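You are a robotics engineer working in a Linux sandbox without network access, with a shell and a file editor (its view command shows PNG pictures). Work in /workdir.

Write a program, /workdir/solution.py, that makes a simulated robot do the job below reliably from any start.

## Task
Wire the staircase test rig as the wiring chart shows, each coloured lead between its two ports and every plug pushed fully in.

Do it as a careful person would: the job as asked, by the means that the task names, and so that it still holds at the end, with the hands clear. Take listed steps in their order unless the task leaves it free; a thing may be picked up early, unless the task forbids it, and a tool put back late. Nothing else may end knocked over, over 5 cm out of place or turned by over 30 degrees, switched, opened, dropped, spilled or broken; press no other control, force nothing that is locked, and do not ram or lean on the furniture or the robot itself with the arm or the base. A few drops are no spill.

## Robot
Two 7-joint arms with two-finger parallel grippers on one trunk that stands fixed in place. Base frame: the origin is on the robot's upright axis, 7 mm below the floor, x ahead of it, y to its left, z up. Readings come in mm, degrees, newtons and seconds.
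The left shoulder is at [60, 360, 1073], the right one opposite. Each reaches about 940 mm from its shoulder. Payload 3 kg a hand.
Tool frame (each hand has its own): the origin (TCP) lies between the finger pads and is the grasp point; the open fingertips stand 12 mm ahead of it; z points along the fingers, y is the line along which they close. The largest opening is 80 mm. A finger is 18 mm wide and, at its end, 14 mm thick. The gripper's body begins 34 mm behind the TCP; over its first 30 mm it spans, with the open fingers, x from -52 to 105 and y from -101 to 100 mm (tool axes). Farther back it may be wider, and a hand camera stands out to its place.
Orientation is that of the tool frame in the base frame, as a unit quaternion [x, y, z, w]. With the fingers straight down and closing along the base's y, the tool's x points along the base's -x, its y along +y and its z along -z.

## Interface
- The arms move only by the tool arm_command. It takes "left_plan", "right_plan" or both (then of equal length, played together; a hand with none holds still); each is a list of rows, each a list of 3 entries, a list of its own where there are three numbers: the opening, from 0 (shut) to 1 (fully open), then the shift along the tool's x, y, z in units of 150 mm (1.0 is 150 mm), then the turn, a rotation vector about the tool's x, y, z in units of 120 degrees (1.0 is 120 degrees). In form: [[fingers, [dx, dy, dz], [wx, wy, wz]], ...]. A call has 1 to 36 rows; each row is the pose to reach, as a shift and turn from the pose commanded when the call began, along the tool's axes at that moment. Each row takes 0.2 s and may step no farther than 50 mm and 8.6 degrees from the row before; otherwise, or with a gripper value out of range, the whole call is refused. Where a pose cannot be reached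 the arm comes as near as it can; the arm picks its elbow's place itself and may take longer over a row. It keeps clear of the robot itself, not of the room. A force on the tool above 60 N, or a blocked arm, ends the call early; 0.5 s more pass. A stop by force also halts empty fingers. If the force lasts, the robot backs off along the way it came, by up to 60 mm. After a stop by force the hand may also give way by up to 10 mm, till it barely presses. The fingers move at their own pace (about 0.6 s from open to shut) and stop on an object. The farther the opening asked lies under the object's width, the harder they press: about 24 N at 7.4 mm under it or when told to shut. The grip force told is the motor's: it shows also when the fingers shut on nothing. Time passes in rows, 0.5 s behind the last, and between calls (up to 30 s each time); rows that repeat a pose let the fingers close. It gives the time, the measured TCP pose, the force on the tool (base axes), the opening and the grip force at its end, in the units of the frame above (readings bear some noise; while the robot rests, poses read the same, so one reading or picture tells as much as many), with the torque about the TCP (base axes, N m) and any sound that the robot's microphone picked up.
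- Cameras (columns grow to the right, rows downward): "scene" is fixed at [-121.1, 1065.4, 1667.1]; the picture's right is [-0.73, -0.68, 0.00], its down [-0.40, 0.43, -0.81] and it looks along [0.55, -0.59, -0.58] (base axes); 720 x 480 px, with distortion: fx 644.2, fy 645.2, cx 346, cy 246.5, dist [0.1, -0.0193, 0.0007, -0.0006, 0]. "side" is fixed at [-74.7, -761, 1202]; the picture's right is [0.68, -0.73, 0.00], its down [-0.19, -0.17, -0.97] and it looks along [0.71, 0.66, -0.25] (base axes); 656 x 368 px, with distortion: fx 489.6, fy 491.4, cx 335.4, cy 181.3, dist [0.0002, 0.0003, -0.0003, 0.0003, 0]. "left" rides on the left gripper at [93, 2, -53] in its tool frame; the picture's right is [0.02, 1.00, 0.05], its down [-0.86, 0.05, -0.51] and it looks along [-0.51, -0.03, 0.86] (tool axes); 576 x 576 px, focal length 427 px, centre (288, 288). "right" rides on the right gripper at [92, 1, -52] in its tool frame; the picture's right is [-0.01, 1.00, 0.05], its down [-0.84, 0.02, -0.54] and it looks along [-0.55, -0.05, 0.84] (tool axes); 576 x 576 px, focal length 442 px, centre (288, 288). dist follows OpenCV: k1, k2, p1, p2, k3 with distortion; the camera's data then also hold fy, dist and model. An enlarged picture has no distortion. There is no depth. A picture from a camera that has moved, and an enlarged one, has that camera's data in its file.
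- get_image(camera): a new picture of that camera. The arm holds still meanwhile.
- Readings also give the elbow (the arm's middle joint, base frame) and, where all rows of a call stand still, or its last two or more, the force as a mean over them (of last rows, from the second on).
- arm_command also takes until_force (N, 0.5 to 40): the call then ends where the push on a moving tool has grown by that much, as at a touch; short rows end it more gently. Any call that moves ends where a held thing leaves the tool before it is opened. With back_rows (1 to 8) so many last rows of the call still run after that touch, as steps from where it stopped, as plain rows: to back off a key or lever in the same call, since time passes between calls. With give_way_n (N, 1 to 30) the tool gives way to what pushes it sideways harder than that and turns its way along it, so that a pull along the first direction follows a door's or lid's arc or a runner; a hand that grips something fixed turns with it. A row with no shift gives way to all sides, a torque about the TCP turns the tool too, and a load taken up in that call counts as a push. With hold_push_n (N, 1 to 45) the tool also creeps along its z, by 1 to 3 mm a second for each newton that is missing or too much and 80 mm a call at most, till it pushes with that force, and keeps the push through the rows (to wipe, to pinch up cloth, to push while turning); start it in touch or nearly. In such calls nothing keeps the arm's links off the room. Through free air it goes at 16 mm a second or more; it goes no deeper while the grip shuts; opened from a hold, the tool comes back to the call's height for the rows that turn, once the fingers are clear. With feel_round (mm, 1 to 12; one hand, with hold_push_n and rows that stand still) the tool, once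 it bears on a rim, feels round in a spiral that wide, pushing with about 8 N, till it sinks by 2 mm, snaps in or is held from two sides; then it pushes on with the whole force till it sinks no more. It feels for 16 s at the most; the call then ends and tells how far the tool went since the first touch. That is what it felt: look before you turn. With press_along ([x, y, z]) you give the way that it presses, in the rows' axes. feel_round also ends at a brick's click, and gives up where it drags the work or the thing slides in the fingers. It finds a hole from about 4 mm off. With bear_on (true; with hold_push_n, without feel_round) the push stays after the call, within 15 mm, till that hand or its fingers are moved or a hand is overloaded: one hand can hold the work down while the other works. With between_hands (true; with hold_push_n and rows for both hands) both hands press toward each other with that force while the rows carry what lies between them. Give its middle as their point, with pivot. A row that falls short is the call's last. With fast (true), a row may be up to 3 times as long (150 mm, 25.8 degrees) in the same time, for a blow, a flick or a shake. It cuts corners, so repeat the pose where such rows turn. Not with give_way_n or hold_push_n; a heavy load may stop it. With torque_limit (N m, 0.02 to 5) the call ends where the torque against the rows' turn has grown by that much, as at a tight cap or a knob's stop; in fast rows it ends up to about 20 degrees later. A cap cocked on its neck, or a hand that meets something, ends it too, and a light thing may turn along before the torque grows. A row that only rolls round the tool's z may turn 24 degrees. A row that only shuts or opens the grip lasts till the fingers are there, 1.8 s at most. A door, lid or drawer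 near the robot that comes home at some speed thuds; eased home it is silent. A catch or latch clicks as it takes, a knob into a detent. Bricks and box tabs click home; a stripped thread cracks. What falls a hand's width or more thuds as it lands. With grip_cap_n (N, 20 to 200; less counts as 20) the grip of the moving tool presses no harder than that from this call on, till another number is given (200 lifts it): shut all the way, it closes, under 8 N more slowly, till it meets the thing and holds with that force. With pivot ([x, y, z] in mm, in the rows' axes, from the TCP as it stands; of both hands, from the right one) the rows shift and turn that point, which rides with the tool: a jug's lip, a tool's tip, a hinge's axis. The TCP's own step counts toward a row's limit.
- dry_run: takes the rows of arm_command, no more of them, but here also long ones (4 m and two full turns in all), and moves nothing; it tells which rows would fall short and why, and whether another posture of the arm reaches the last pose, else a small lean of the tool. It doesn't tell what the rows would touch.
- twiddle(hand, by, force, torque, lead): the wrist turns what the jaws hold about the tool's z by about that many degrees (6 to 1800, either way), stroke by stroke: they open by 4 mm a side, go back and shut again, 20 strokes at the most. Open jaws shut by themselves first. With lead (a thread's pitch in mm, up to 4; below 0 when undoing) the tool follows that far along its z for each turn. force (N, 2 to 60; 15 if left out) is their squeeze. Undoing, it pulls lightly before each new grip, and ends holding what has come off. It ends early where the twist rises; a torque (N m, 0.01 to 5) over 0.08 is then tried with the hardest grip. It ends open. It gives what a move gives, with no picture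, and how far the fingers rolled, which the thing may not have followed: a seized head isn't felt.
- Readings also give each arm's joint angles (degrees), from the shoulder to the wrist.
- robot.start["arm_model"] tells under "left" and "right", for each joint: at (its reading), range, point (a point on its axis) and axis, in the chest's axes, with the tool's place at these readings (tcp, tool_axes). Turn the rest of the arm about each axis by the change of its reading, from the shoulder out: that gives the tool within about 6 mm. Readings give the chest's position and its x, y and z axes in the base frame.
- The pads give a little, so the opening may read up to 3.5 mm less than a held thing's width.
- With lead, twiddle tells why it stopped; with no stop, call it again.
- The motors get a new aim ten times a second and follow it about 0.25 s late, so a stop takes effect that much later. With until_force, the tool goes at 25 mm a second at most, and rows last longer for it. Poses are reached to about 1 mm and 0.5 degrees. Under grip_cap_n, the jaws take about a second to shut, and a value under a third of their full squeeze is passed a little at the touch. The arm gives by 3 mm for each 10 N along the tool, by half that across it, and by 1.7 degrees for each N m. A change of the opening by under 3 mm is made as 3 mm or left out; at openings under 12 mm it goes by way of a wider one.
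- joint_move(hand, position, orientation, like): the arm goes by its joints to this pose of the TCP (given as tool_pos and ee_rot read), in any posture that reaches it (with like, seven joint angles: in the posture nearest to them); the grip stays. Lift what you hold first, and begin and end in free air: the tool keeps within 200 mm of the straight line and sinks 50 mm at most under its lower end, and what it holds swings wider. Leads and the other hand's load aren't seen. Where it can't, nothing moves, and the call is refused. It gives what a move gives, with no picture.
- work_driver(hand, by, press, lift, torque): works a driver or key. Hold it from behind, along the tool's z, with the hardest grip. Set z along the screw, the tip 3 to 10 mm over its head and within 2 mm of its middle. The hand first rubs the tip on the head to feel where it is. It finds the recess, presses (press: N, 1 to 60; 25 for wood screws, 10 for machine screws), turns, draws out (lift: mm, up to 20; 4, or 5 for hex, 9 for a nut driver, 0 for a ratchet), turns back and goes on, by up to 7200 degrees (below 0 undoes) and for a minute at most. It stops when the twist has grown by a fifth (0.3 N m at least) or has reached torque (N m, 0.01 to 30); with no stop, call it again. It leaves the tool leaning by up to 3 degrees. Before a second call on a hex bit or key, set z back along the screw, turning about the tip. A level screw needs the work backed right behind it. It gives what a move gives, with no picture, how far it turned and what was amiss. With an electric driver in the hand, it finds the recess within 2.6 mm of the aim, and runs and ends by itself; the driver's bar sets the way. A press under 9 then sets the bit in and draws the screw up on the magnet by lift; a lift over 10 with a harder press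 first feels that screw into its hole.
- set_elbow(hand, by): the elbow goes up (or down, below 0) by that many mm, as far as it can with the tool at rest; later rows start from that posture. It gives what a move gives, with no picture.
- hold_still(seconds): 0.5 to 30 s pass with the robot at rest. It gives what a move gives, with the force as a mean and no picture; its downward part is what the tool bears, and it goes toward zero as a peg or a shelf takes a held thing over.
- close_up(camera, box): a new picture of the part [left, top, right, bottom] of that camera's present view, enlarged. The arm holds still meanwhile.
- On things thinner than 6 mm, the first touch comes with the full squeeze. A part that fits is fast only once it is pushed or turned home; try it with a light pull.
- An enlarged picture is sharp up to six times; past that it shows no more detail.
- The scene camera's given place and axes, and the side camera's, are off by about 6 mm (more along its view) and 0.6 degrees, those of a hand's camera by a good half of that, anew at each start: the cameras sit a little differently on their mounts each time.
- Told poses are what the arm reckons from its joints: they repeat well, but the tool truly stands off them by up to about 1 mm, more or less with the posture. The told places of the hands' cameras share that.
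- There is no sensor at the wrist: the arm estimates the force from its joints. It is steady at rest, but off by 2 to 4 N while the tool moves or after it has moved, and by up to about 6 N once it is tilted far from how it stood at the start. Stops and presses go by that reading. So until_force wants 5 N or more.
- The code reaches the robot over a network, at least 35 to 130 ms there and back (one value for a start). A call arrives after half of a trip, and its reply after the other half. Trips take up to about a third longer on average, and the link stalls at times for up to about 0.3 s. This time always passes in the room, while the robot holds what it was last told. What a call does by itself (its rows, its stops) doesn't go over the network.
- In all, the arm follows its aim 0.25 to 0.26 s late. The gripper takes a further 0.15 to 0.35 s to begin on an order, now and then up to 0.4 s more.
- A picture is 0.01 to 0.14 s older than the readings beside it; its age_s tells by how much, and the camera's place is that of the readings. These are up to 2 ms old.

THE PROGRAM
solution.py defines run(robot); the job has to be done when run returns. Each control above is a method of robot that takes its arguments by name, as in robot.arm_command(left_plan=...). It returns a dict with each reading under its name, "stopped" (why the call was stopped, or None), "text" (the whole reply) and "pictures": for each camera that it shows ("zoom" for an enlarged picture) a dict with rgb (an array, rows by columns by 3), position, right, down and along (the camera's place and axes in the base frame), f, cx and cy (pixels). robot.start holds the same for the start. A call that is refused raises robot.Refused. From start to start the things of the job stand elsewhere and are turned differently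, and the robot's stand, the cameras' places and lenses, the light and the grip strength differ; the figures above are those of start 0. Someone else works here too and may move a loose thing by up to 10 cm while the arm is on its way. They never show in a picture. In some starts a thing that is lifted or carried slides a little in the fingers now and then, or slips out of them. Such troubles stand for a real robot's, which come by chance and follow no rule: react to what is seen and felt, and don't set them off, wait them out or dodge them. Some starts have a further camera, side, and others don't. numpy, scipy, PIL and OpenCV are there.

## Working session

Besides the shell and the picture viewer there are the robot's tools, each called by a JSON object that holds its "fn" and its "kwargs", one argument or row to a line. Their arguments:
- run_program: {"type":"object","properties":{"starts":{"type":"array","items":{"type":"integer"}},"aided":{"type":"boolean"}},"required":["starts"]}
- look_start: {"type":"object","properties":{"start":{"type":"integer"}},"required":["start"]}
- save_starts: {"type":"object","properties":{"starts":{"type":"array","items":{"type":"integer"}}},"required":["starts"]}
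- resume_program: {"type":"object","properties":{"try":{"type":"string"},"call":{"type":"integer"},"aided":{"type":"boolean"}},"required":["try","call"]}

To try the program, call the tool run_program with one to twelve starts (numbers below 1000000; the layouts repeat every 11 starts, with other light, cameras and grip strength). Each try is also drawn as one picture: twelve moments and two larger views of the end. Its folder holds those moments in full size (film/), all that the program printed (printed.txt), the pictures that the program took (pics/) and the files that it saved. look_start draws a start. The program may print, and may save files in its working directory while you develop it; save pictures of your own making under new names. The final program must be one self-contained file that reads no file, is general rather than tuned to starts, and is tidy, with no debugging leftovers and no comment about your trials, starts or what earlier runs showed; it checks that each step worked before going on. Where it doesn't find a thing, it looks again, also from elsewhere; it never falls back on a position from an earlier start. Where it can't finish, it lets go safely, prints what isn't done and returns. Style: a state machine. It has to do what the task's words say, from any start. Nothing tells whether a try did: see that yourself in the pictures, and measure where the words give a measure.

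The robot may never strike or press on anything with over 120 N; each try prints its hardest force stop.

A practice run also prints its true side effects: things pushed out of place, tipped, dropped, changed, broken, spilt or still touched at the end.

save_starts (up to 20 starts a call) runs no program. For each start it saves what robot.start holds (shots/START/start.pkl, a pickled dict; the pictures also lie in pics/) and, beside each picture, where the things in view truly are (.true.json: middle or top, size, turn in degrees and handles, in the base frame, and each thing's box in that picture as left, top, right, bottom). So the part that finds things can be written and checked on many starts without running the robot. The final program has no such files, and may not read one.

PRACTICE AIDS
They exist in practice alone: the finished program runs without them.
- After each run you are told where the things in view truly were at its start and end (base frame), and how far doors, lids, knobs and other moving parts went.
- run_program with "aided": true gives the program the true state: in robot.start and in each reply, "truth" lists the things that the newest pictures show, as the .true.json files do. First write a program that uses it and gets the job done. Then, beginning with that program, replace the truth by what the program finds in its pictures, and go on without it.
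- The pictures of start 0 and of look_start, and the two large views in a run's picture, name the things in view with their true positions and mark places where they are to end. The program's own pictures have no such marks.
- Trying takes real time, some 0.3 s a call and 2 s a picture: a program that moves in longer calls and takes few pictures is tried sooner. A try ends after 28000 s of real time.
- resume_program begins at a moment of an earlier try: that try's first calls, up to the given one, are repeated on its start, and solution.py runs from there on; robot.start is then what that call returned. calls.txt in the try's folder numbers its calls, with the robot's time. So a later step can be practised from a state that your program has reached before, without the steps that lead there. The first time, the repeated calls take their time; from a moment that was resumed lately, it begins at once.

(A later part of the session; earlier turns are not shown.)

```bash
cd /workdir && cat src/40_plan.py
```

```text
# Points on the hand's underside, front and back, on its camera and on its fingers (tool frame).
HAND = np.vstack([
    box(np.linspace(-22, 22, 6), np.linspace(-102, 102, 26), [-34]),
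    box((-42, -32, 32, 42), np.linspace(-102, 102, 26), [-37]),
    box((-52, 52), np.linspace(-102, 102, 26), (-42, -60, -80, -110)),
    box((65, 80, 100), (-22, 0, 22), [-42]),
    box([118], (-22, 0, 22), (-66, -100)),
    box((-11, 11), (-39, 39), [-20]),
    box((-9, 9), (-26, -12, 12, 26), [FINGER_TIP])])

# Ways to grip, the best first: the hand's turn against the plug or the cord, and its tilt.
WAYS_TO_PLUG_IN = list(itertools.product((0, 15, -15, 30, -30), (18, 13)))
WAYS_TO_MOVE = list(itertools.product((0, 180, 25, -25, 155, -155), (0, 25, -25, -40)))
GRIP_BACK = 17.0
NUDGE = 36.0

# A cord keeps a bend in its middle; this is how far each boot lies from that bend.
LEG = 150.0


def touch_height(tilt):
    """The TCP's height when the fingertips touch the bench."""
    return FINGER_TIP * np.cos(np.radians(tilt)) + FINGER_HALF_WIDTH * abs(np.sin(np.radians(tilt))) + 0.5


def middle_of(plug):
    return plug.to_base([-BODY / 2, 0, 0])


def boot_of(plug):
    return plug.to_base([-BODY - BOOT, 0, 0])


def plug_with_boot_at(place, yaw):
    return Frame.pointing(place + (BODY + BOOT) * heading(yaw), yaw)


def towed(plug, point, target):
    """Where a plug comes to lie when its cord is drawn from that point to the target."""
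    boot = boot_of(plug)
    pull, line = max(apart(boot, target) - apart(boot, point), 0.0), yaw_of(boot - target)
    return plug_with_boot_at(boot - pull * heading(line), line + wrap(plug.bearing - line) * np.exp(-pull / 40))


class Job:
    """A grip on a lead that lies on the bench, or with no width a touch from above.

    With a route, it only serves to move the lead along that.
    """

    def __init__(self, colour, arm, pose, width, plug):
        self.colour, self.arm, self.pose, self.width, self.plug = colour, arm, pose, width, plug
        self.opening = self.route = None


class Hold:
    """How a plug sits in the fingers: its place in the tool frame, and the tilt that makes it level."""

    def __init__(self, pose, plug):
        self.place = pose.to_local(plug.origin) * [1, 0, 1]
        x, _, z = plug.axes[:, 0] @ pose.axes
        self.tilt = float(np.degrees(np.arctan2(z, -x)))

    @staticmethod
    def after_grip(pose, plug):
        """The closing fingers turn a lying plug into line with them."""
        return Hold(pose, Frame.pointing(plug.to_base([-GRIP_BACK, 0, 0]) + GRIP_BACK * heading(pose.yaw), pose.yaw))

    def pose_for(self, origin, yaw):
        """The tool pose that has the plug level at that place."""
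        pose = Pose(origin, yaw, self.tilt)
        return pose.shifted(-pose.axes @ self.place)

    def plug_at(self, pose):
        return Frame.pointing(pose.to_base(self.place), pose.yaw, pose.tilt - self.tilt)


class Planner:
    """Finds grips and ways that are clear on the bench map."""

    def __init__(self, bench_map, arms):
        self.map, self.rig, self.arms = bench_map, bench_map.rig, arms
        self.failed_grips = []

    def nearest_first(self, point):
        return sorted(self.arms, key=lambda arm: np.linalg.norm(arm.shoulder - point))

    def arms_for(self, port):
        """The arms that reach a port with a plug, the nearer one first."""
        pose = Pose(self.rig.seat(port).to_base([-GRIP_BACK, 0, 8]), self.rig.yaw, WAYS_TO_PLUG_IN[0][1])
        near, far = self.nearest_first(pose.origin)
        return [near, far] if far.reaches(pose) else [near]

    # Grips.

    def fits(self, arm, pose):
        return arm.reaches(pose) and self.map.clears(pose.to_base(HAND))

    def hand_poses(self, point, along, ways, arms):
        """The poses with the fingertips on the bench at a point, in which a hand has room."""
        for (turn, tilt), arm in itertools.product(ways, arms):
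            place = point - heading(along + turn) * FINGER_TIP * np.sin(np.radians(tilt))
            place[2] = arm.rig.bench + touch_height(tilt)
            pose = Pose(place, arm.unwound(place, along + turn), tilt)
            if self.fits(arm, pose):
                yield arm, pose

    def has_room(self, plug, arms):
        """Whether one of the hands has room to take a plug squarely, whatever lies beside it on the bench."""
        return any(self.hand_poses(plug.to_base([-GRIP_BACK, 0, 0]), plug.bearing, WAYS_TO_PLUG_IN[:1], arms))

    def finger_room(self, pose, opening):
        across = opening / 2 + np.linspace(0, FINGER_THICKNESS, 8)
        tips = box(np.linspace(-FINGER_HALF_WIDTH, FINGER_HALF_WIDTH, 10), np.r_[across, -across], (FINGER_TIP, 2))
        return self.map.room[self.map.index(pose.to_base(tips))].min()

    def has_failed(self, pose):
        return any(apart(failed.origin, pose.origin) < 6 and np.abs(failed.angles - pose.angles).max() < 4.5
                   for failed in self.failed_grips)

    def grips(self, colour, point, along, ways, arms, plug=None):
        """The grips on a plug, or else on a cord, whose fingers come down on bare bench."""
        for arm, pose in self.hand_poses(point, along, ways, arms):
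            job = Job(colour, arm, pose, 2 * (HALF_BODY if plug else CORD_RADIUS), plug)
            skew = np.radians(pose.yaw - along)
            span = (job.width + 2 * FINGER_HALF_WIDTH * abs(np.sin(skew))) / abs(np.cos(skew))
            room, job.opening = max((self.finger_room(pose, span + play), span + play) for play in (5, 7, 9, 11, 14))
            if room >= 2.0 and not self.has_failed(pose):
                yield job

    def plug_grips(self, colour, plug, ways, arms):
        return self.grips(colour, plug.to_base([-GRIP_BACK, 0, 0]), plug.bearing, ways, arms, plug)

    def cord_grips(self, colour, cord, k):
        return self.grips(colour, cord[k], yaw_of(cord[k - 2] - cord[k + 2]), WAYS_TO_MOVE, self.nearest_first(cord[k]))

    def take(self, colour, plug, port):
        """A grip with which the plug can be put into the port, or None."""
        arms = self.arms_for(port)
        for job in self.plug_grips(colour, plug, WAYS_TO_PLUG_IN, arms):
            seated = Hold.after_grip(job.pose, plug).pose_for(self.rig.ports[port], self.rig.yaw)
            if job.arm is arms[0] or job.arm.reaches(seated):
                return job
        return None

    # Ways.

    def route(self, arm, poses, heights, load=np.zeros((0, 3))):
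        """The poses at the first of the heights at which the way through them is clear, or None."""
        points = np.vstack([HAND, load])
        for height in heights:
            lifted = [pose.at_height(arm.rig.bench + height) for pose in poses]
            way = (pose for here, there in zip(lifted, lifted[1:]) for pose in here.towards(there, 8.0, 5.0))
            if all(arm.reaches(pose) and self.map.clears(pose.to_base(points)) for pose in way):
                return lifted
        return None

    def carry_route(self, arm, hold, goal):
        """The way of a held plug round the rig's front corner to above the goal, or None."""
        start = arm.pose
        _, y, _ = self.rig.to_local(start.origin)
        end = self.rig.half_length + 45
        corner = [Pose(self.rig.spot(-85, np.sign(y) * end), *goal.angles)] if abs(y) > end else []
        plug = hold.plug_at(start).to_base(box(np.linspace(-BODY, PIN, 7), (-7, 7), [-HALF_BODY]))
        routes = (self.route(arm, [start, *between, goal], (60, 75, 95, 130), start.to_local(plug))
                  for between in (corner, []))
        return next(filter(None, routes), None)

    def best_move(self, options):
        """Of (worth, grip, the pose in which to let go), the best one that has a clear way; or None."""
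        for _, job, goal in sorted(options, key=lambda option: -option[0])[:300]:
            heights = touch_height(goal.tilt) + np.array([15, 35])
            job.route = self.fits(job.arm, goal) and self.route(job.arm, [job.pose, goal], heights)
            if job.route:
                return job
        return None

    # Moving a lead to where it can be taken.

    def ease(self, plug, arms, room):
        """From 0 to 1: how surely one of the hands could take a plug that came to lie about there."""
        free = np.clip((room[self.map.index(middle_of(plug))] - 18) / 30, 0, 1)
        if not (free and self.has_room(plug, arms)):
            return 0.0
        variants = [Frame.pointing(plug.to_base([ahead, aside, 0]), plug.bearing + turn)
                    for ahead, aside, turn in ((25, 0, 0), (5, 20, 20), (5, -20, -20))]
        return free * (1 + sum(self.has_room(variant, arms) for variant in variants)) / 4

    def places_for(self, colour, plug, port, anchor):
        """Where a plug could be laid so as to be taken for its port, as (worth, the plug there).

        A plug that is let go swings into line with its cord, so each place comes with the turn that the cord favours.
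        """
        mate = anchor or next((other for other in self.map.plugs[colour] if other is not plug), plug)
        bend = (boot_of(plug) + boot_of(mate) - LEG * (plug.axes[:, 0] + mate.axes[:, 0])) / 2
        mate_line = mate.to_base(box(range(-100, 16, 10), [0], [0]))
        room, arms, places = self.map.room_for(colour), self.arms_for(port), []
        for x, y in box(range(-160, 101, 20), range(-560, 561, 20)):
            boot = self.rig.spot(x, y, HALF_BODY)
            span = apart(boot, boot_of(mate))
            if span < 55 or apart(boot, plug.origin) > 480 or anchor and span > 1.75 * LEG:
                continue
            splay = np.degrees(np.arccos(min(span / LEG / 2, 1)))
            yaw = min(yaw_of(boot - boot_of(mate)) + np.array([splay, -splay]),
                      key=lambda yaw: apart(boot - LEG * heading(yaw), bend))
            laid, new_bend = plug_with_boot_at(boot, yaw), boot - LEG * heading(yaw)
            if self.rig.distance(new_bend) < 20 or np.linalg.norm(mate_line - middle_of(laid), axis=1).min() < 50:
                continue
            ease = self.ease(laid, arms, room)
            if ease:
                before_ports = abs(y) < self.rig.half_length + 20
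                places.append((3 * ease - 2 * before_ports - (apart(boot, boot_of(plug)) + apart(new_bend, bend)) / 330, laid))
        return sorted(places, key=lambda place: -place[0])[:60]

    def shift(self, colour, plug, port, anchor):
        """A job that lays one plug elsewhere, holding it or the stiff piece of cord behind it; or None."""
        cord = self.map.trace(colour, plug, 80.0)
        holds = [(0, self.plug_grips(colour, plug, WAYS_TO_MOVE, self.nearest_first(plug.origin)))]
        holds += [(k, self.cord_grips(colour, cord, k)) for k in range(3, len(cord) - 2, 2)]
        jobs = [(k, job) for k, grips in holds for job in itertools.islice(grips, 4)][:16]
        options = []
        for (k, job), (worth, laid) in itertools.product(jobs, self.places_for(colour, plug, port, anchor) if jobs else []):
            turn = wrap(laid.bearing - plug.bearing)
            goal = Pose(laid.to_base(plug.to_local(job.pose.origin)), job.pose.yaw + turn, job.pose.tilt)
            if apart(laid.origin, plug.origin) > 25 + 2 * k:
                options.append((worth - 0.05 * k - 0.003 * abs(turn) - 0.005 * abs(job.pose.tilt), job, goal))
        return self.best_move(options)

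    def nudge(self, colour, plug):
        """A job that slides a plug aside under the shut fingers, away from what lies against it; or None."""
        for side in (1, -1):
            away = side * plug.axes[:, 1]
            lane = middle_of(plug) + np.outer([-NUDGE / 2, 20, NUDGE, NUDGE + 15], away)
            crowded, *ahead = self.map.room[self.map.index(lane)]
            if crowded > 9 or min(ahead) < 9 or not self.has_room(Frame(plug.origin + NUDGE * away, plug.axes), self.arms):
                continue
            point = middle_of(plug) + (FINGER_THICKNESS - 4.5) * away
            for arm, pose in self.hand_poses(point, plug.bearing, [(0, 0), (180, 0)], self.nearest_first(point)):
                job = Job(colour, arm, pose.shifted(2 * HALF_BODY * UP), 0.0, plug)
                job.opening, job.route = 0.0, [job.pose.shifted(NUDGE * away)]
                if self.fits(arm, job.route[0]) and not self.has_failed(job.pose):
                    return job
        return None

    def tow_grips(self, colour, anchor):
        """The best few grips to tow a lead by, as (flaw, grip). A loose lead is best held squarely in its bend."""
        length, grips = CORD_LENGTH * self.rig.scale, []
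        ends = np.mean([boot_of(plug) for plug in self.map.plugs[colour]], axis=0)
        for plug in self.map.plugs[colour]:
            cord = self.map.trace(colour, plug, length - 80 if anchor else length / 2 + 24)
            for k in range(4, len(cord) - 2):
                for job in itertools.islice(self.cord_grips(colour, cord, k), 1):
                    slant = abs(heading(job.pose.yaw) @ heading(yaw_of(ends - cord[k])))
                    flaw = k / 40 if anchor else abs(4 * k - length / 2) / 60 + 1.5 * slant
                    grips.append((flaw + abs(job.opening - 17.6) / 30 + abs(job.pose.tilt) / 200, job))
        return sorted(grips, key=lambda grip: grip[0])[:9:3]

    def tow(self, colour, port, anchor):
        """A job that draws a lead by its cord till its loose plugs are easy to take, or None."""
        plugs, rig = self.map.plugs[colour], self.rig
        ends = np.mean([boot_of(plug) for plug in plugs], axis=0)
        room, between_leads = self.map.room_for(colour), self.map.room_for(colour, leads_only=True)
        options = []
        for (flaw, job), (x, y) in itertools.product(self.tow_grips(colour, anchor),
                                                     box(range(-225, 50, 30), range(-630, 631, 30))):
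            point = job.pose.origin
            target = rig.spot(x, y, point[2] - rig.bench)
            pull = apart(ends, target) - apart(ends, point)
            swing = wrap(yaw_of(ends - target) - yaw_of(ends - point))
            bend = target - (LEG - apart(ends, point)) * heading(yaw_of(ends - target))
            if pull < 30 or abs(swing) > 80 or apart(point, target) > 340 or not anchor and rig.to_local(bend)[0] < -240:
                continue
            if anchor and apart(target, boot_of(anchor)) > 0.85 * CORD_LENGTH - 1.2 * apart(ends, point):
                continue
            moved = [towed(plug, point, target) for plug in plugs]
            trails = np.array([np.linspace(boot_of(plug), target, 40) for plug in plugs])
            if np.any(rig.distance(trails) < np.minimum(rig.distance(trails[:, :1]), 30) - 5):
                continue
            first = max(self.ease(plug, self.arms_for(port), room) for plug in moved)
            if not first:
                continue
            lie = np.linspace(target, np.mean([plug.origin for plug in moved], axis=0), 20)
            spacing = abs((boot_of(plugs[0]) - boot_of(plugs[-1])) @ heading(yaw_of(ends - target) + 90))
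            worth = (2 * first + min(self.ease(plug, self.arms, room) for plug in moved)
                     + min(between_leads[self.map.index(lie)].min(), 45) / 30
                     + min(abs(rig.to_local(lie)[:, 1]).min(), 400) / 150
                     - max(36 - spacing, 0) * np.exp(-pull / 120) / 12 * (len(plugs) - 1))
            effort = flaw + apart(point, target) / 400 + abs(swing) / 100 + 2 * np.mean(between_leads[self.map.index(trails)] < 8)
            options.append((worth - effort, job, Pose(target, job.pose.yaw + swing, job.pose.tilt)))
        return self.best_move(options)
```

```bash
cd /workdir && cat src/50_machine.py
```

```text
SAFE_HEIGHT = 130.0
HOVER_DEPTH, HOVER_RISES = -45.0, (25.0, 10.0)
ARM_STIFFNESS = 4.0
FIRM_PUSH, HARDEST_PUSH = 38.0, 53.0
SEATED_GAP = 1.3
SEARCH_OFFSETS = np.array([(0, 0), (2, 0), (-2, 0), (0, 1.7), (0, -1.7), (3, 1.5), (-3, 1.5), (3, -1.5), (-3, -1.5)])
MOST_TROUBLES, MOST_TRIES = 25, 24

# Views for the left arm, mirrored for the right: the camera's place in the rig's frame, and what it aims at.
CALIBRATION_VIEWS = (((-300, 60, 200), 20, 0), ((-170, 280, 130), 110, 0), ((-100, 110, 170), 110, 5),
                     ((-170, -70, 130), 70, 0), ((-185, 10, 55), 10, 22), ((-185, 130, 55), 130, 22))
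BENCH_VIEWS = {"front": ((-220, 90, 360), (-80, 90)), "side": ((-170, 400, 420), (20, 400)),
               "back": ((-100, 380, 400), (210, 380)), "end": ((-170, 620, 420), (40, 620))}


class WiringMachine:
    """The job as a state machine: each state is a method that returns the next one."""

    def __init__(self, robot):
        self.robot = robot
        readings = dict(robot.start)
        self.arms = {name: Arm(robot, name, readings) for name in SIDE}
        self.arm = self.arms["left"]
        self.rig = self.wiring = self.map = self.planner = None
        self.seated = set()
        self.due_views, self.spare_views = [], []
        self.job = self.hold = self.port = self.sight_offset = None
        self.troubles = self.attempts = 0
        self.tries = [0] * len(COLOURS)

    def run(self):
        state = self.locate_rig
        while state:
            try:
                state = state()
            except (Trouble, self.robot.Refused) as trouble:
                print(f"{state.__name__}: {trouble}")
                state = self.after_trouble(state)

    def after_trouble(self, state):
        self.troubles += 1
        if state == self.finish:
            return self.report
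        if self.troubles > (MOST_TROUBLES if self.wiring else 2):
            return self.finish
        return self.recover if self.wiring else self.locate_rig

    # What the states share.

    @property
    def other_arm(self):
        return self.arms[OTHER[self.arm.name]]

    def colour_of(self, port):
        return next(colour for colour, ports in self.wiring.items() if port in ports)

    def open_ports(self, colour):
        return [port for port in self.wiring[colour] if port not in self.seated]

    def anchor(self, colour):
        """This lead's seated plug, or None."""
        return next((self.rig.seat(port) for port in self.wiring[colour] if port in self.seated), None)

    def port_for(self, colour, plug):
        return min(self.open_ports(colour), key=lambda port: np.linalg.norm(self.rig.ports[port] - plug.origin))

    def travel(self, arm, goal):
        """Moves an empty hand above the work, and keeps it in front of the chart."""
        ends, between = [arm.pose, goal], []
        if self.rig:
            ends = [pose.at_height(max(pose.origin[2], self.rig.bench + SAFE_HEIGHT)) for pose in ends]
            if np.linalg.norm(goal.origin - arm.pose.origin) > 60:
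                between = [pose.shifted(-max(self.rig.to_local(pose.origin)[0], 0) * self.rig.inward) for pose in ends]
        arm.move(ends[0], *between, ends[1], goal)
        if np.linalg.norm(arm.pose.origin - goal.origin) > 60:
            raise Trouble(f"the {arm.name} hand did not get where it was sent")

    def park(self, arm):
        place = Pose([450, arm.side * 470, 1050], 0.0)
        if not arm.is_at(place):
            self.travel(arm, place)

    def work_with(self, arm):
        self.arm = arm
        self.park(self.other_arm)

    def look_from(self, arm, eye, target):
        self.work_with(arm)
        arm.asked_opening = FULL_OPENING
        self.travel(arm, arm.viewpoint(eye, target))
        return arm.look()

    def creep(self, *goals, force=8.0):
        """Moves slowly where nothing should be in the way."""
        if self.arm.move(*goals, step=10.0, until_force=force):
            raise Trouble("the hand met something, or lost what it held")

    def rise(self):
        pose = self.arm.pose
        if self.rig and pose.origin[2] < self.rig.bench + SAFE_HEIGHT - 5:
            self.arm.move(pose.at_height(self.rig.bench + SAFE_HEIGHT), step=10.0)

    def let_go(self):
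        """Lowers what the hand holds till it rests, opens the fingers and lifts the hand clear."""
        arm = self.arm
        if arm.asked_opening == 0:
            if arm.opening > CORD_RADIUS:
                lowest = arm.rig.bench + touch_height(arm.pose.tilt)
                arm.move(arm.pose.at_height(lowest), step=4.0, until_force=6.0)
            arm.set_fingers(max(arm.opening + 9.0, 15.0))
        self.rise()

    def at_port(self, depth, aside=0.0, above=0.0):
        """The tool pose that has the held plug's pin that deep in its port."""
        rig = self.arm.rig
        return self.hold.pose_for(rig.seat(self.port).to_base([depth - PIN * rig.scale, aside, above]), rig.yaw)

    def depth(self):
        return (self.arm.pose.origin - self.at_port(0.0).origin) @ self.rig.inward

    def watch_port(self):
        """An enlarged picture of the port, from the side, by the other hand."""
        watcher = self.other_arm
        seat = watcher.rig.seat(self.port)
        target = seat.to_base([-50, 0, 5])
        place = watcher.viewpoint(seat.to_base([-120, watcher.side * 350, 90]), target, 15)
        if not watcher.is_at(place):
            watcher.asked_opening = FULL_OPENING
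            self.travel(watcher, place)
        return watcher.look_closer(target, 75.0)

    def gap_at(self, picture, port, turn_axis):
        """How far the plug in a port stands off the rig's face; None if no plug shows there."""
        seat = self.arm.rig.seat(port)
        disc = picture.covering(seat.to_base(box((-1, 2), (-9, 9), (-9, 9))))
        plug, share, _ = fit_plug(picture, likeness_to(picture, self.colour_of(port), seat), disc,
                                  Frame(seat.to_base([-6, 0, 0]), seat.axes), self.rig.scale, turn_axis,
                                  [(8, 2, 1.0, 0, 1, [0]), (1.2, 1.0, 0.2, 0, 1, [0, -15, 30])])
        return -seat.to_local(plug.origin)[0] if share > 0.3 else None

    def survey_anew(self, due=("front", "side")):
        self.due_views = [(self.arm, name) for name in due]
        self.spare_views = [view for view in itertools.product((self.arm, self.other_arm), BENCH_VIEWS)
                            if view not in self.due_views]
        return self.survey

    # Getting to know the place.

    def locate_rig(self):
        for x, (name, y) in itertools.product((740, 640), (("left", -20), ("right", -200), ("left", 200))):
            arm, target = self.arms[name], np.array([x, y, BENCH_GUESS + PORT_HEIGHT])
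            self.rig = find_rig(self.look_from(arm, target + [-340, arm.side * 40, 230], target), target)
            if self.rig:
                return self.calibrate
        raise Trouble("the rig is not to be seen")

    def calibrate(self):
        """Each arm views the ports from several sides, which gives their places and its camera's true seat."""
        for arm in (self.arm, self.other_arm):
            self.work_with(arm)
            rig, mirror, sightings = self.rig, np.array([1, arm.side, 1]), []
            for eye, aim, below in CALIBRATION_VIEWS:
                arm.move(arm.viewpoint(rig.to_base(eye * mirror), rig.to_base([0, aim, 0] * mirror), below))
                picture = arm.look()
                sightings.append((picture.data, *sight_ports(picture, rig)))
                if len(sightings[0][1]) < 5:
                    raise Trouble("too few ports show")
                rig, arm.mount, error = adjust(rig, sightings)
                if error > 1.0:
                    raise Trouble("the views of the ports don't agree")
            self.rig = arm.rig = rig
        return self.read_chart

    def read_chart(self):
        """Two views of the chart that agree give the wiring, and where the chart stands."""
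        views = []
        for back, y in itertools.product((-260, -340), (130, -50, 40)):
            eye = self.rig.spot(back, self.arm.side * y, 340)
            picture = self.look_from(self.arm, eye, self.rig.spot(330, 0, 200))
            reading = read_wiring(picture, self.rig)
            if not reading:
                continue
            for earlier, (wiring, ends) in views:
                if wiring == reading[0]:
                    self.wiring = wiring
                    self.map = BenchMap(self.rig, [triangulate((earlier, picture), pair) for pair in zip(ends, reading[1])])
                    self.planner = Planner(self.map, list(self.arms.values()))
                    self.due_views = list(itertools.product((self.arm, self.other_arm), ("back", "front", "side")))
                    return self.survey
            views.append((picture, reading))
        raise Trouble("the chart can't be read")

    # Finding the next thing to do.

    def survey(self):
        if len(self.seated) == len(PORT_Y):
            return self.inspect
        while self.due_views:
            arm, name = self.due_views.pop(0)
            (x, y, height), (aim_x, aim_y) = BENCH_VIEWS[name]
            picture = self.look_from(arm, self.rig.spot(x, arm.side * y, height), self.rig.spot(aim_x, arm.side * aim_y))
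            self.enter(picture)
        return self.choose

    def enter(self, picture):
        self.map.update(picture, self.arm.fingers(3.0), self.seated)
        for colour, plugs in self.map.plugs.items():
            del plugs[len(self.open_ports(colour)):]

    def job_for(self, colour):
        """A plug is taken as it lies, if it and its mate lie well; else the lead is first moved."""
        planner, anchor = self.planner, self.anchor(colour)
        plugs = sorted(self.map.plugs[colour], key=lambda plug: self.rig.distance(plug.origin))
        self.port = port = self.port_for(colour, plugs[0])
        takes = (planner.take(colour, plug, port) for plug in plugs)
        shifts = (planner.shift(colour, plug, port, anchor) for plug in plugs)
        nudges = (planner.nudge(colour, plug) for plug in plugs[::-1])
        tows = (planner.tow(colour, port, anchor) for _ in plugs[:1])
        if anchor:
            remedies = takes, shifts, tows, nudges
        elif self.is_handy(colour) or self.tries[colour] % 5 >= 3:
            remedies = takes, nudges, shifts, tows
        else:
            remedies = tows, takes, shifts, nudges
        return next(filter(None, itertools.chain(*remedies)), None)

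    def is_handy(self, colour):
        return all(self.planner.has_room(plug, self.planner.arms) for plug in self.map.plugs[colour])

    def turn_of(self, colour):
        """Begun leads come first. Then, side by side, those that lie on top, handy and far out."""
        plugs = self.map.plugs[colour]
        y = min((self.rig.to_local(plug.origin)[1] for plug in plugs), key=abs)
        begun = bool(self.anchor(colour) or self.tries[colour])
        near = min(self.rig.to_local(plug.origin)[0] for plug in plugs)
        return self.tries[colour] // 8, not begun, y < 0, self.map.lies_under(colour) > 1, not self.is_handy(colour), near

    def choose(self):
        lost = any(len(self.open_ports(colour)) == 1 and not plugs for colour, plugs in self.map.plugs.items())
        found = [colour for colour, plugs in self.map.plugs.items() if plugs and self.tries[colour] < MOST_TRIES]
        for colour in [] if lost and self.spare_views else sorted(found, key=self.turn_of):
            self.job = self.job_for(colour)
            if self.job:
                return self.approach
        if not self.spare_views:
            self.planner.failed_grips.clear()
            raise Trouble("no loose plug is in view and within reach")
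        self.due_views.append(self.spare_views.pop(0))
        return self.survey

    # Taking hold.

    def approach(self):
        """Goes above the grip, and plans it anew by what shows from there."""
        job = self.job
        self.work_with(job.arm)
        job.arm.asked_opening = FULL_OPENING
        self.planner.failed_grips.append(job.pose)
        self.travel(job.arm, job.pose.at_height(self.rig.bench + SAFE_HEIGHT))
        self.planner.failed_grips.pop()
        self.enter(job.arm.look())
        self.job = self.map.plugs[job.colour] and self.job_for(job.colour)
        self.tries[job.colour] += 1
        if self.job and self.job.arm is job.arm and apart(self.job.pose.origin, job.pose.origin) < 50:
            return self.touch_down
        return self.survey_anew(())

    def touch_down(self):
        arm, job = self.arm, self.job
        self.planner.failed_grips.append(job.pose)
        above = job.pose.at_height(self.rig.bench + ROCKER_HEIGHT)
        if not arm.can_follow(above, job.pose):
            raise Trouble("the grip is out of reach")
        arm.asked_opening = job.opening
        arm.move(above.at_height(arm.pose.origin[2]), above, step=10.0)
        self.creep(job.pose.shifted(6.0 * UP))
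        arm.move(job.pose.shifted(-3.0 * UP), step=1.5, until_force=6.0)
        if arm.pose.origin[2] > job.pose.origin[2] + (5.0 if job.plug else 3.0):
            raise Trouble("a finger came down on something")
        return self.grip if job.width else self.nudge

    def nudge(self):
        pressing = self.arm.pose.shifted(-1.2 * UP)
        self.creep(pressing, pressing.shifted(self.job.route[-1].origin - self.job.pose.origin), force=25.0)
        self.rise()
        return self.survey_anew(("side",))

    def grip(self):
        arm, job = self.arm, self.job
        arm.move(arm.pose.shifted(0.5 * UP))
        if not -2.4 < arm.set_fingers(0.0) / self.rig.scale - job.width < 4.5:
            raise Trouble(f"the fingers closed to {arm.opening} mm")
        self.planner.failed_grips.pop()
        if job.route:
            return self.drag
        self.hold = Hold.after_grip(arm.pose, job.plug)
        self.map.plugs[job.colour].remove(job.plug)
        return self.carry

    def drag(self):
        self.creep(*self.job.route, force=10.0)
        self.let_go()
        return self.survey_anew()

    # Carrying.

    def carry_to(self, goal):
        route = self.planner.carry_route(self.arm, self.hold, goal)
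        if not route:
            raise Trouble("there is no clear way for the plug")
        self.creep(*route, force=10.0)
        if self.arm.opening < 1.5 * HALF_BODY:
            raise Trouble("the plug has slipped from the fingers")

    def carry(self):
        self.carry_to(self.at_port(HOVER_DEPTH))
        self.attempts = 0
        return self.aim

    def set_down(self):
        """Lays down a plug that sits badly in the fingers, for a new grip."""
        arm, colour = self.arm, self.colour_of(self.port)
        for _, laid in self.planner.places_for(colour, self.hold.plug_at(arm.pose), self.port, self.anchor(colour)):
            pose = self.hold.pose_for(laid.origin, arm.unwound(laid.origin, laid.bearing))
            pose = Pose(pose.origin, pose.yaw, np.clip(pose.tilt, -10, 25))
            if self.planner.fits(arm, pose):
                self.carry_to(pose)
                break
        self.let_go()
        return self.survey_anew()

    # Plugging in.

    def aim(self):
        """The other hand's camera finds how the plug sits in the fingers, and where the port is."""
        arm, rig = self.arm, self.arm.rig
        self.attempts += 1
        if self.attempts > 4:
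            return self.set_down
        views = []
        for rise in HOVER_RISES:
            self.creep(self.at_port(HOVER_DEPTH, above=rise))
            picture, expected = self.watch_port(), self.hold.plug_at(arm.pose)
            views += [picture, expected]
        watched = self.other_arm.rig
        discs = find_discs(picture, watched, watched.ports[self.port], (22, 16), 4.0, 0.6, upper_part=True)
        disc = discs[0] if len(discs) else picture.project(watched.ports[self.port])
        self.sight_offset = disc - picture.project(rig.ports[self.port])
        picture.centre += self.sight_offset
        views[0].centre += self.sight_offset
        roll = 45 * (arm.opening > 2.2 * HALF_BODY * rig.scale)
        near_finger = picture.covering(*arm.fingers(1.0)[arm.side > 0::2])
        plug, share, _ = fit_plug(picture, moving_likeness(self.colour_of(self.port), *views), near_finger,
                                  expected, rig.scale, rig.leftward,
                                  [(15, 9, 1.0, 45, 3, [roll]), (1.5, 1.5, 0.25, 4, 1, [roll])], trust=0.002)
        if share < 0.35:
            return self.set_down
        hold, self.hold = self.hold, Hold(arm.pose, plug)
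        ahead, _, above = rig.axes.T @ (rig.ports[self.port] - self.at_port(PIN).origin)
        if not (8 < self.hold.tilt < 31 and 15 < ahead < 33 and above < -2 and arm.reaches(self.at_port(PIN - 8))):
            return self.set_down
        return self.aim if abs(self.hold.tilt - hold.tilt) > 6 else self.insert

    def insert(self):
        """Feels the pin into the port with a light push, beginning where this arm last found one."""
        arm = self.arm
        arm.heard_snap = False
        for offset in arm.port_offset + SEARCH_OFFSETS:
            before = self.at_port(-4.0, *offset)
            self.creep(before)
            arm.move(before.shifted(self.rig.inward))
            arm.move(self.at_port(9.0, *offset), step=1.0, until_force=10.0)
            if self.depth() > 2.2:
                self.attempts, arm.port_offset = 0, offset * [1, 0]
                return self.push
        return self.aim

    def push(self):
        """Pushes firmly, and harder while no snap is heard. Each step is what the arm gives under the missing force."""
        arm, inward = self.arm, self.arm.rig.inward
        self.seated.add(self.port)
        for _ in range(10):
            missing = (FIRM_PUSH if arm.heard_snap else HARDEST_PUSH) + arm.force @ inward
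            if missing < 4.0 or self.depth() > PIN + 3.0:
                break
            if arm.move(arm.pose.shifted(missing / ARM_STIFFNESS * inward), step=1.5):
                break
        for _ in range(2):
            if arm.force @ inward < -6.0:
                arm.move(arm.pose.shifted(arm.force @ inward / ARM_STIFFNESS * inward), step=3.0)
        arm.set_fingers(22.0)
        self.rise()
        return self.check_seat

    def check_seat(self):
        """A plug that was not heard to snap home is looked at from the side, and pushed again."""
        if not self.arm.heard_snap and self.sight_offset is not None:
            picture = self.watch_port()
            picture.centre += self.sight_offset
            gap = self.gap_at(picture, self.port, self.rig.leftward)
            if gap is None:
                self.seated.discard(self.port)
                raise Trouble("the plug is not in its port")
            if self.attempts < (3 if gap > SEATED_GAP else 1):
                return self.take_by_boot(gap)
        self.tries[self.colour_of(self.port)] = 0
        return self.survey_anew()

    def take_by_boot(self, gap):
        """Grips a plug that stands out of its port just behind its body, so as to push on that."""
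        arm, rig = self.arm, self.arm.rig
        self.attempts += 1
        plug = Frame(rig.seat(self.port).to_base([-gap, 0, 0]), rig.axes)
        pose = Pose(plug.to_base([-BODY * rig.scale - 14.0, 0, 6.0]), rig.yaw, 10.0)
        self.hold, arm.heard_snap = Hold(pose, plug), False
        arm.asked_opening = 22.0
        self.travel(arm, pose.at_height(rig.bench + SAFE_HEIGHT))
        self.creep(pose)
        arm.set_fingers(0.0)
        return self.push

    # The end.

    def inspect(self):
        """Looks down on all the plugs once more."""
        for arm in (self.arm, self.other_arm):
            picture = self.look_from(arm, arm.rig.spot(-80, arm.side * 108, 235), arm.rig.spot(-20, arm.side * 108))
            for port in np.flatnonzero(arm.side * PORT_Y > 0).tolist():
                gap = self.gap_at(picture, port, UP)
                if gap is None:
                    self.seated.discard(port)
                    raise Trouble("a plug has left its port")
                if gap > 1.5 * SEATED_GAP and self.attempts < 4:
                    self.port, self.sight_offset = port, None
                    return self.take_by_boot(gap)
        return self.finish

    def recover(self):
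        self.let_go()
        self.park(self.other_arm)
        self.park(self.arm)
        return self.survey_anew()

    def finish(self):
        self.let_go()
        self.park(self.other_arm)
        self.park(self.arm)
        return self.report

    def report(self):
        undone = [COLOURS[colour] for colour in range(len(COLOURS)) if not self.wiring or self.open_ports(colour)]
        print(f"Not done: these leads are not fully plugged in: {', '.join(undone)}." if undone else "All leads are in.")


def run(robot):
    WiringMachine(robot).run()
```

```bash
cd /workdir && cat src/30_see.py
```

```text
def relative_to_bench(picture, likely_bench):
    """The picture's colours as multiples of the bench top's colour around each pixel."""
    rgb = cv2.GaussianBlur(picture.rgb.astype(np.float32), (0, 0), 0.7) + 2.0
    small = cv2.resize(rgb, None, fx=0.25, fy=0.25, interpolation=cv2.INTER_AREA)
    typical = np.median(rgb[likely_bench] if likely_bench.any() else rgb.reshape(-1, 3), axis=0)
    bench = np.broadcast_to(typical, small.shape)
    for _ in range(3):
        change = np.log(small / bench)
        alike = ((np.ptp(change, axis=2) < 0.1) & (np.abs(change.mean(axis=2)) < 0.25)).astype(np.float32)
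        weight = cv2.GaussianBlur(alike, (0, 0), 8)[..., None]
        bench = (cv2.GaussianBlur(small * alike[..., None], (0, 0), 8) + 1e-3 * typical) / (weight + 1e-3)
    return rgb / cv2.resize(bench, rgb.shape[1::-1])


def label_colours(ratio):
    """For each pixel the lead colour that it shows, or FREE."""
    r, g, b = np.moveaxis(ratio, -1, 0)
    hue = np.clip((g - b) / np.maximum(r - b, 0.05), -0.1, 1.5)
    reddish = (hue <= 0.62) & ((r - g) / r > 0.17) & ((r - b) / r > 0.17) & (g < 0.9)
    vivid = reddish & ((r - g) / r + 0.5 * (r - 1 - hue) > 0.38)
    vivid_around, reddish_around = (cv2.GaussianBlur(mask.astype(np.float32), (0, 0), 4) for mask in (vivid, reddish))
    on_red_lead = vivid_around > 0.25 * reddish_around
    labels = np.full(r.shape, FREE, np.uint8)
    labels[((b - r) / b > 0.62) | (((b - r) / b > 0.42) & (b > 0.95))] = BLUE
    labels[(hue > 0.62) & ((r - b) / r > 0.42) & (r > 0.6)] = YELLOW
    labels[vivid & on_red_lead] = RED
    labels[~grown(labels != FREE, 2) & reddish & ~on_red_lead] = BROWN
    labels[~grown(labels != FREE, 2) & (np.maximum(r, g) < np.where(b > 1.15 * r, 0.64, 0.56))] = BLACK
    return labels


def plug_solids(scale, roll):
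    """Points on a plug's rounded body, rolled about its axis, and on its boot."""
    ball = np.array([heading(yaw, pitch) for yaw in range(0, 360, 18) for pitch in range(-90, 91, 18)])
    core = HALF_BODY - BODY_ROUNDING
    corners = box((BODY_ROUNDING - BODY, -BODY_ROUNDING), (-core, core), (-core, core))
    body = (corners[:, None] + BODY_ROUNDING * ball).reshape(-1, 3)
    ring = np.array([heading(90, pitch) for pitch in range(0, 360, 15)])
    boot = np.vstack([ring * BOOT_RADII[0] - [BODY, 0, 0], ring * BOOT_RADII[1] - [BODY + BOOT, 0, 0]])
    return Rotation.from_euler("x", roll, degrees=True).apply(body) * scale, boot * scale


def plug_outline(picture, plug, solids):
    """Pixels along a plug's outline, a millimetre apart, and the outward step of a millimetre at each."""
    per_mm = picture.f / picture.to_local(plug.origin)[2]
    hulls = [cv2.convexHull(picture.project(plug.to_base(solid)).astype(np.float32))[:, 0] for solid in solids]
    cord = picture.project(plug.to_base([solids[1][:, 0].min(), 0, 0]))
    pixels, normals = [], []
    for hull, other in zip(hulls, hulls[::-1]):
        edges = np.roll(hull, -1, axis=0) - hull
        lengths = np.linalg.norm(edges, axis=1) + 1e-9
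        starts = np.r_[0, np.cumsum(lengths)]
        along = np.arange(0, starts[-1], per_mm)
        edge = np.searchsorted(starts, along, "right") - 1
        direction = edges[edge] / lengths[edge, None]
        points = hull[edge] + direction * (along - starts[edge])[:, None]
        keep = np.array([cv2.pointPolygonTest(other, tuple(point), True) < -0.5 * per_mm for point in points.tolist()])
        keep &= np.linalg.norm(points - cord, axis=1) > 0.9 * BOOT_RADII[1] * per_mm
        pixels.append(points[keep])
        normals.append(direction[keep][:, ::-1] * [per_mm, -per_mm])
    return np.vstack(pixels), np.vstack(normals)


def fit_plug(picture, likeness, hidden, plug, scale, turn_axis, stages, trust=0.0):
    """Shifts and turns a plug in the plane across `turn_axis` till `likeness` falls most across its outline.

    Each stage gives the reach of the shifts along and across the plug and their step, then the reach
    and the step of the turns, then the rolls to try. `trust` is the price of each millimetre or degree.
    Also gives the share of the visible outline that is borne out, and that outline's length.
    """
    def values(image, pixels):
        return cv2.remap(image, pixels.astype(np.float32), None, cv2.INTER_LINEAR)

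    def span(reach, step):
        return np.arange(-reach, reach + step / 2, step)

    visible = (~hidden).astype(np.float32)
    share = length = 0.0
    for along, across, step, turn_reach, turn_step, rolls in stages:
        middle = plug.to_base([-BODY / 2, 0, 0])
        per_mm = picture.f / picture.to_local(middle)[2]
        band = max(1.0, step)
        soft = cv2.GaussianBlur(likeness.astype(np.float32), (0, 0), 0.6 * band * per_mm)
        directions = [plug.axes[:, 0], np.cross(turn_axis, plug.axes[:, 0])]
        shifts = box(span(along, step), span(across, step)) @ directions
        moves = (picture.project(middle + shifts) - picture.project(middle))[:, None]
        options = []
        for solids, angle in itertools.product([plug_solids(scale, roll) for roll in rolls], span(turn_reach, turn_step)):
            axes = Rotation.from_rotvec(angle * turn_axis, degrees=True).as_matrix() @ plug.axes
            turned = Frame(middle + axes[:, 0] * BODY / 2, axes)
            pixels, normals = plug_outline(picture, turned, solids)
            seen = values(visible, pixels + moves)
            inside, outside = (values(soft, pixels + moves + way * normals) for way in (-band, band))
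            support, flaws = (seen * (inside - outside)).sum(axis=1), (seen * (1 - inside) ** 2).sum(axis=1)
            score = (support - flaws) / (seen.sum(axis=1) + 10.0) - trust * (np.linalg.norm(shifts, axis=1) + abs(angle))
            k = score.argmax()
            options.append((score[k], support[k], seen[k].sum(), Frame(turned.origin + shifts[k], axes)))
        _, support, length, plug = max(options, key=lambda option: option[0])
        share = support / max(length, 1.0)
    return plug, share, length


# Which way each lead's colour differs from the bench's, in log red/green, green/blue and brightness.
LEAD_TINTS = np.array([[0.8, 0.6, 0], [-0.1, -0.2, -0.97], [0.1, 1.0, 0], [1.0, -0.05, 0], [-0.65, -0.76, 0]])


def likeness_to(picture, colour, plug):
    """From 0 to 1: how much each pixel looks like the plug of that colour that is about there."""
    r, g, b = np.moveaxis(np.log(cv2.GaussianBlur(picture.rgb.astype(np.float32), (0, 0), 0.7) + 6.0), -1, 0)
    looks = np.dstack([r - g, g - b, np.max([r, g, b], axis=0) * (colour == BLACK)])
    looks -= np.median(looks[picture.covering(plug.to_base(box((-90, 0), (-40, 40), (-40, 10))))], axis=0)
    along = looks @ LEAD_TINTS[colour]
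    strength = along - 0.8 * np.linalg.norm(looks - along[..., None] * LEAD_TINTS[colour], axis=2)
    level = np.percentile(strength[picture.covering(plug.to_base(box((-45, 5), (-7, 7), (-7, 7))))], 88)
    return np.clip((strength / max(level, 0.25) - 0.2) / 0.5, 0, 1)


def moving_likeness(colour, first, plug_then, picture, plug):
    """The likeness to a held plug, without what stayed behind when it was moved since the first picture."""
    pixels = np.moveaxis(np.indices(picture.rgb.shape[:2])[::-1], 0, -1)
    places_then = picture.on_plane(pixels, plug.origin, plug.axes[:, 1]) + plug_then.origin - plug.origin
    before = first.resample(likeness_to(first, colour, plug_then).astype(np.float32), places_then)
    return np.minimum(likeness_to(picture, colour, plug), cv2.dilate(before, disc_kernel(2)))


def find_lying_plugs(picture, labels, colour, rig):
    """What looks like plugs of one colour lying on the bench, the clearest first."""
    mask = labels == colour
    hidden = (labels == UNSEEN) | grown((labels < FREE) & (labels != BLACK) & ~mask, 1)
    level = (rig.bench + HALF_BODY * rig.scale) * UP
    rows, cols = np.nonzero(mask)
    places = picture.on_plane(np.column_stack([cols, rows]), level)
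    thickness = distance_to(~mask)[rows, cols] * picture.to_local(places)[:, 2] / picture.f
    found = []
    for _ in range(8):
        if not len(thickness) or thickness.max() < 0.7 * HALF_BODY:
            break
        place = places[thickness.argmax()]
        start = Frame.pointing(place + [BODY / 2, 0, 0], 0.0)
        plug, share, length = fit_plug(picture, mask, hidden, start, rig.scale, UP,
                                       [(14, 14, 2.0, 175, 10, [0]), (3, 3, 0.5, 10, 2, [0, 45])])
        thickness[np.linalg.norm(places - place, axis=1) < 8] = 0
        middle = plug.to_base([-BODY / 2, 0, 0])
        known = any(np.linalg.norm(other.to_local(middle) + [BODY / 2, 0, 0]) < 10 for other, _ in found)
        if share > 0.5 and length > 50 and not known:
            found.append((plug, share))
            local = plug.to_local(places)
            thickness[(np.abs(local[:, 0] + BODY / 2) < BODY / 2 + 4) & (np.abs(local[:, 1]) < HALF_BODY + 2)] = 0
    return [plug for plug, _ in sorted(found, key=lambda item: -item[1])]


class BenchMap:
    """What lies where on the bench, and how high it stands, in cells of 1 mm along the rig's axes."""

    CORNER = np.array([-260.0, -820.0])
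    SHAPE = (600, 1640)
    FOOTPRINT = np.vstack([box(np.arange(-BODY, 0, 0.5), np.arange(-6, 6.1, 0.5), [0]),
                           box(np.arange(-BODY - BOOT, PIN, 0.5), np.arange(-1.5, 1.6, 0.5), [0])])

    def __init__(self, rig, chart_row):
        self.rig, self.chart_row = rig, chart_row
        self.cells = np.full(self.SHAPE, UNSEEN, np.uint8)
        self.plugs = {colour: [] for colour in range(len(COLOURS))}
        self.x, self.y = np.indices(self.SHAPE) + self.CORNER[:, None, None]
        self.grid = self.x[..., None] * rig.inward + self.y[..., None] * rig.leftward + rig.spot(0, 0, CORD_RADIUS)
        self.tops, self.room = self.heights([]), self.room_for(None)

    def index(self, points):
        at = np.rint(self.rig.to_local(points)[..., :2] - self.CORNER).astype(int)
        at = np.minimum(np.maximum(at, 0), np.array(self.SHAPE) - 1)
        return at[..., 0], at[..., 1]

    def heights(self, taken_ports):
        """The height of what stands on each cell or within 6 mm of it; leads don't count."""
        rig, x, y = self.rig, np.abs(self.x - self.rig.depth / 2), np.abs(self.y)
        tops = np.full(self.SHAPE, -100.0, np.float32)
        tops[(self.cells == BLOCKED) & (self.x > -100) & (rig.distance(self.grid) > 30)] = 400.0
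        left, right = self.chart_row
        on_chart = Frame.pointing((left + right) / 2, yaw_of(left - right) - 90).to_local(self.grid)
        tops[(on_chart[..., 0] > -CHART_FRONT) & (np.abs(on_chart[..., 1]) < apart(left, right) / 2 + CHART_SIDE)] = 400.0
        tops[(x < 14) & (y < rig.half_length + 24)] = BRACKET_HEIGHT
        tops[(x < rig.depth / 2) & (y < rig.half_length)] = RIG_HEIGHT * rig.scale
        tops[(x < rig.depth / 2 - 8) & (y < rig.half_length - 18)] = ROCKER_HEIGHT * rig.scale
        for port in taken_ports:
            beside = np.abs(self.y - PORT_Y[port] * rig.scale)
            tops[(beside < HALF_BODY) & (self.x <= 0) & (self.x > -BODY - BOOT)] = PORT_HEIGHT + HALF_BODY
        return cv2.dilate(tops, disc_kernel(6))

    def room_for(self, colour, leads_only=False):
        """How far each cell lies from all but that lead; specks don't count."""
        taken = self.cells < FREE if leads_only else self.cells != FREE
        if colour is not None:
            taken &= ~grown(self.cells == colour, 3)
        _, patches, sizes, _ = cv2.connectedComponentsWithStats(taken.astype(np.uint8))
        return distance_to(taken & (sizes[patches, cv2.CC_STAT_AREA] > 8))

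    def clears(self, points):
        return bool(np.all(points[..., 2] - self.rig.bench > self.tops[self.index(points)] + 4.0))

    def block_beyond_edge(self):
        """The bench's front edge runs along the rig; it is where the rows of cells cease to be mostly free."""
        front = self.cells[self.x[:, 0] < -140]
        beyond = np.flatnonzero((front == FREE).sum(axis=1) < 0.4 * (front != UNSEEN).sum(axis=1))
        self.cells[:beyond.max(initial=-1) + 1] = BLOCKED

    def update(self, picture, fingers, taken_ports):
        """Enters what the picture shows."""
        rig = self.rig
        around_plug = box((-BODY - BOOT - 3, 0), (-10, 10), (-10, 10))
        hidden = picture.covering(rig.solid(4.0), *fingers,
                                  *(rig.seat(port).to_base(around_plug) for port in taken_ports))
        ratio = relative_to_bench(picture, ~hidden & picture.covering(
            np.array([rig.spot(x, y) for x, y in box((-180, 200), (-560, 560))])))
        labels = label_colours(ratio)
        change = np.log(ratio)
        strange = (np.ptp(change, axis=2) > 0.16) | (change.mean(axis=2) > 0.2) | (change.mean(axis=2) < -0.42)
        labels[(labels == FREE) & strange] = BLOCKED
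        labels[hidden] = UNSEEN

        pixels = np.clip(picture.project(self.grid), -1e4, 1e4).astype(np.float32)
        offset = self.grid - picture.origin
        pixels[np.hypot(offset[..., 0], offset[..., 1]) > -2.2 * offset[..., 2]] = -1e4
        pixels[[0, -1]] = pixels[:, [0, -1]] = -1e4
        cells = cv2.remap(labels, pixels, None, cv2.INTER_NEAREST, borderValue=UNSEEN)
        seen = cells != UNSEEN
        bulky = (distance_to(distance_to(cells == FREE) > 22) < 25) & (cells != FREE) & seen
        _, patches, sizes, _ = cv2.connectedComponentsWithStats(bulky.astype(np.uint8))
        bulky &= sizes[patches, cv2.CC_STAT_AREA] > 900

        rows, cols = np.nonzero(labels < FREE)
        at = self.index(picture.on_plane(np.column_stack([cols, rows]), rig.spot(0, 0, CORD_RADIUS)))
        no_lead = bulky[at] | ~seen[at]
        labels[rows[no_lead], cols[no_lead]] = BLOCKED
        shown = {colour: find_lying_plugs(picture, labels, colour, rig) for colour in self.plugs}

        # A plug is entered with its true outline, not with the wider one that a slanted view gives it.
        for colour, plugs in shown.items():
            for plug in plugs:
                own = picture.covering(plug.to_base(box((-BODY, 1), (-8, 8), (-7, 7))))
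                labels[own & ((labels == colour) | (labels == BLACK))] = FREE
        cells = cv2.remap(labels, pixels, None, cv2.INTER_NEAREST, borderValue=UNSEEN)
        cells[cells == BLOCKED] = FREE
        cells[bulky] = BLOCKED
        self.cells[seen] = cells[seen]
        self.block_beyond_edge()
        well_seen = distance_to(~seen) > 12
        for colour, plugs in shown.items():
            plugs = [plug for plug in plugs if len(self.trace(colour, plug, 60.0)) > 3
                     or any(apart(plug.origin, known.origin) < 15 for known in self.plugs[colour])]
            earlier = [plug for plug in self.plugs[colour]
                       if not well_seen[self.index(plug.to_base(box((-BODY - BOOT, 0), [0], [0])))].all()
                       and all(np.linalg.norm(plug.origin - new.origin) > 10 for new in plugs)]
            self.plugs[colour] = (plugs + earlier)[:2]
            for plug in plugs:
                at = self.index(plug.to_base(self.FOOTPRINT * rig.scale))
                self.cells[at] = np.where(self.cells[at] < FREE, self.cells[at], colour)
        self.tops, self.room = self.heights(taken_ports), self.room_for(None)

    def trace(self, colour, plug, longest):
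        """Points along the cord, 4 mm apart, from a plug's boot on for as far as the cord shows."""
        own = cv2.GaussianBlur((self.cells == colour).astype(np.float32), (0, 0), 1.3)
        covered = grown((self.cells < FREE) & (self.cells != colour), 2) | (self.cells > FREE)
        worth = np.maximum(np.minimum(own, 0.8) - 0.3, np.where(covered, -0.05, -0.6))
        turns = np.array([0, -5, 5, -12, 12, -22, 22.0])
        paths = plug.to_base([[[-(BODY + BOOT) * self.rig.scale, 0, 0]]])
        yaws, scores = np.array([yaw_of(-plug.axes[:, 0])]), np.zeros(1)
        best, best_score = paths[0], 0.0
        for _ in range(int(longest / 4)):
            parent = np.repeat(np.arange(len(paths)), len(turns))
            turn = np.tile(turns, len(paths))
            yaws = yaws[parent] + turn
            ends = paths[parent, -1] + 4.0 * np.column_stack(
                [np.cos(np.radians(yaws)), np.sin(np.radians(yaws)), np.zeros(len(yaws))])
            gain = worth[self.index(ends)]
            visited = np.linalg.norm(paths[parent] - ends[:, None], axis=2).min(axis=1) < 3.0
            scores = scores[parent] + np.where(visited, np.minimum(gain, 0), gain) - (turn / 40) ** 2
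            order = np.argsort(-scores)
            _, first = np.unique(np.rint(np.c_[ends[order, :2], yaws[order] / 8]), axis=0, return_index=True)
            keep = order[np.sort(first)[:50]]
            paths = np.concatenate([paths[parent[keep]], ends[keep, None]], axis=1)
            yaws, scores = yaws[keep], scores[keep]
            if scores[0] > best_score:
                best, best_score = paths[0], scores[0]
        return best

    def lies_under(self, colour):
        """Over how many millimetres other leads cross above the middle part of this one's cord."""
        gap = ~grown(self.cells == colour, 1) & grown((self.cells < FREE) & (self.cells != colour), 1)
        lines = [self.trace(colour, plug, CORD_LENGTH / 2)[12:] for plug in self.plugs[colour]]
        return sum(gap[self.index(np.linspace(line[:-1], line[1:], 4, endpoint=False))].sum() for line in lines)
```

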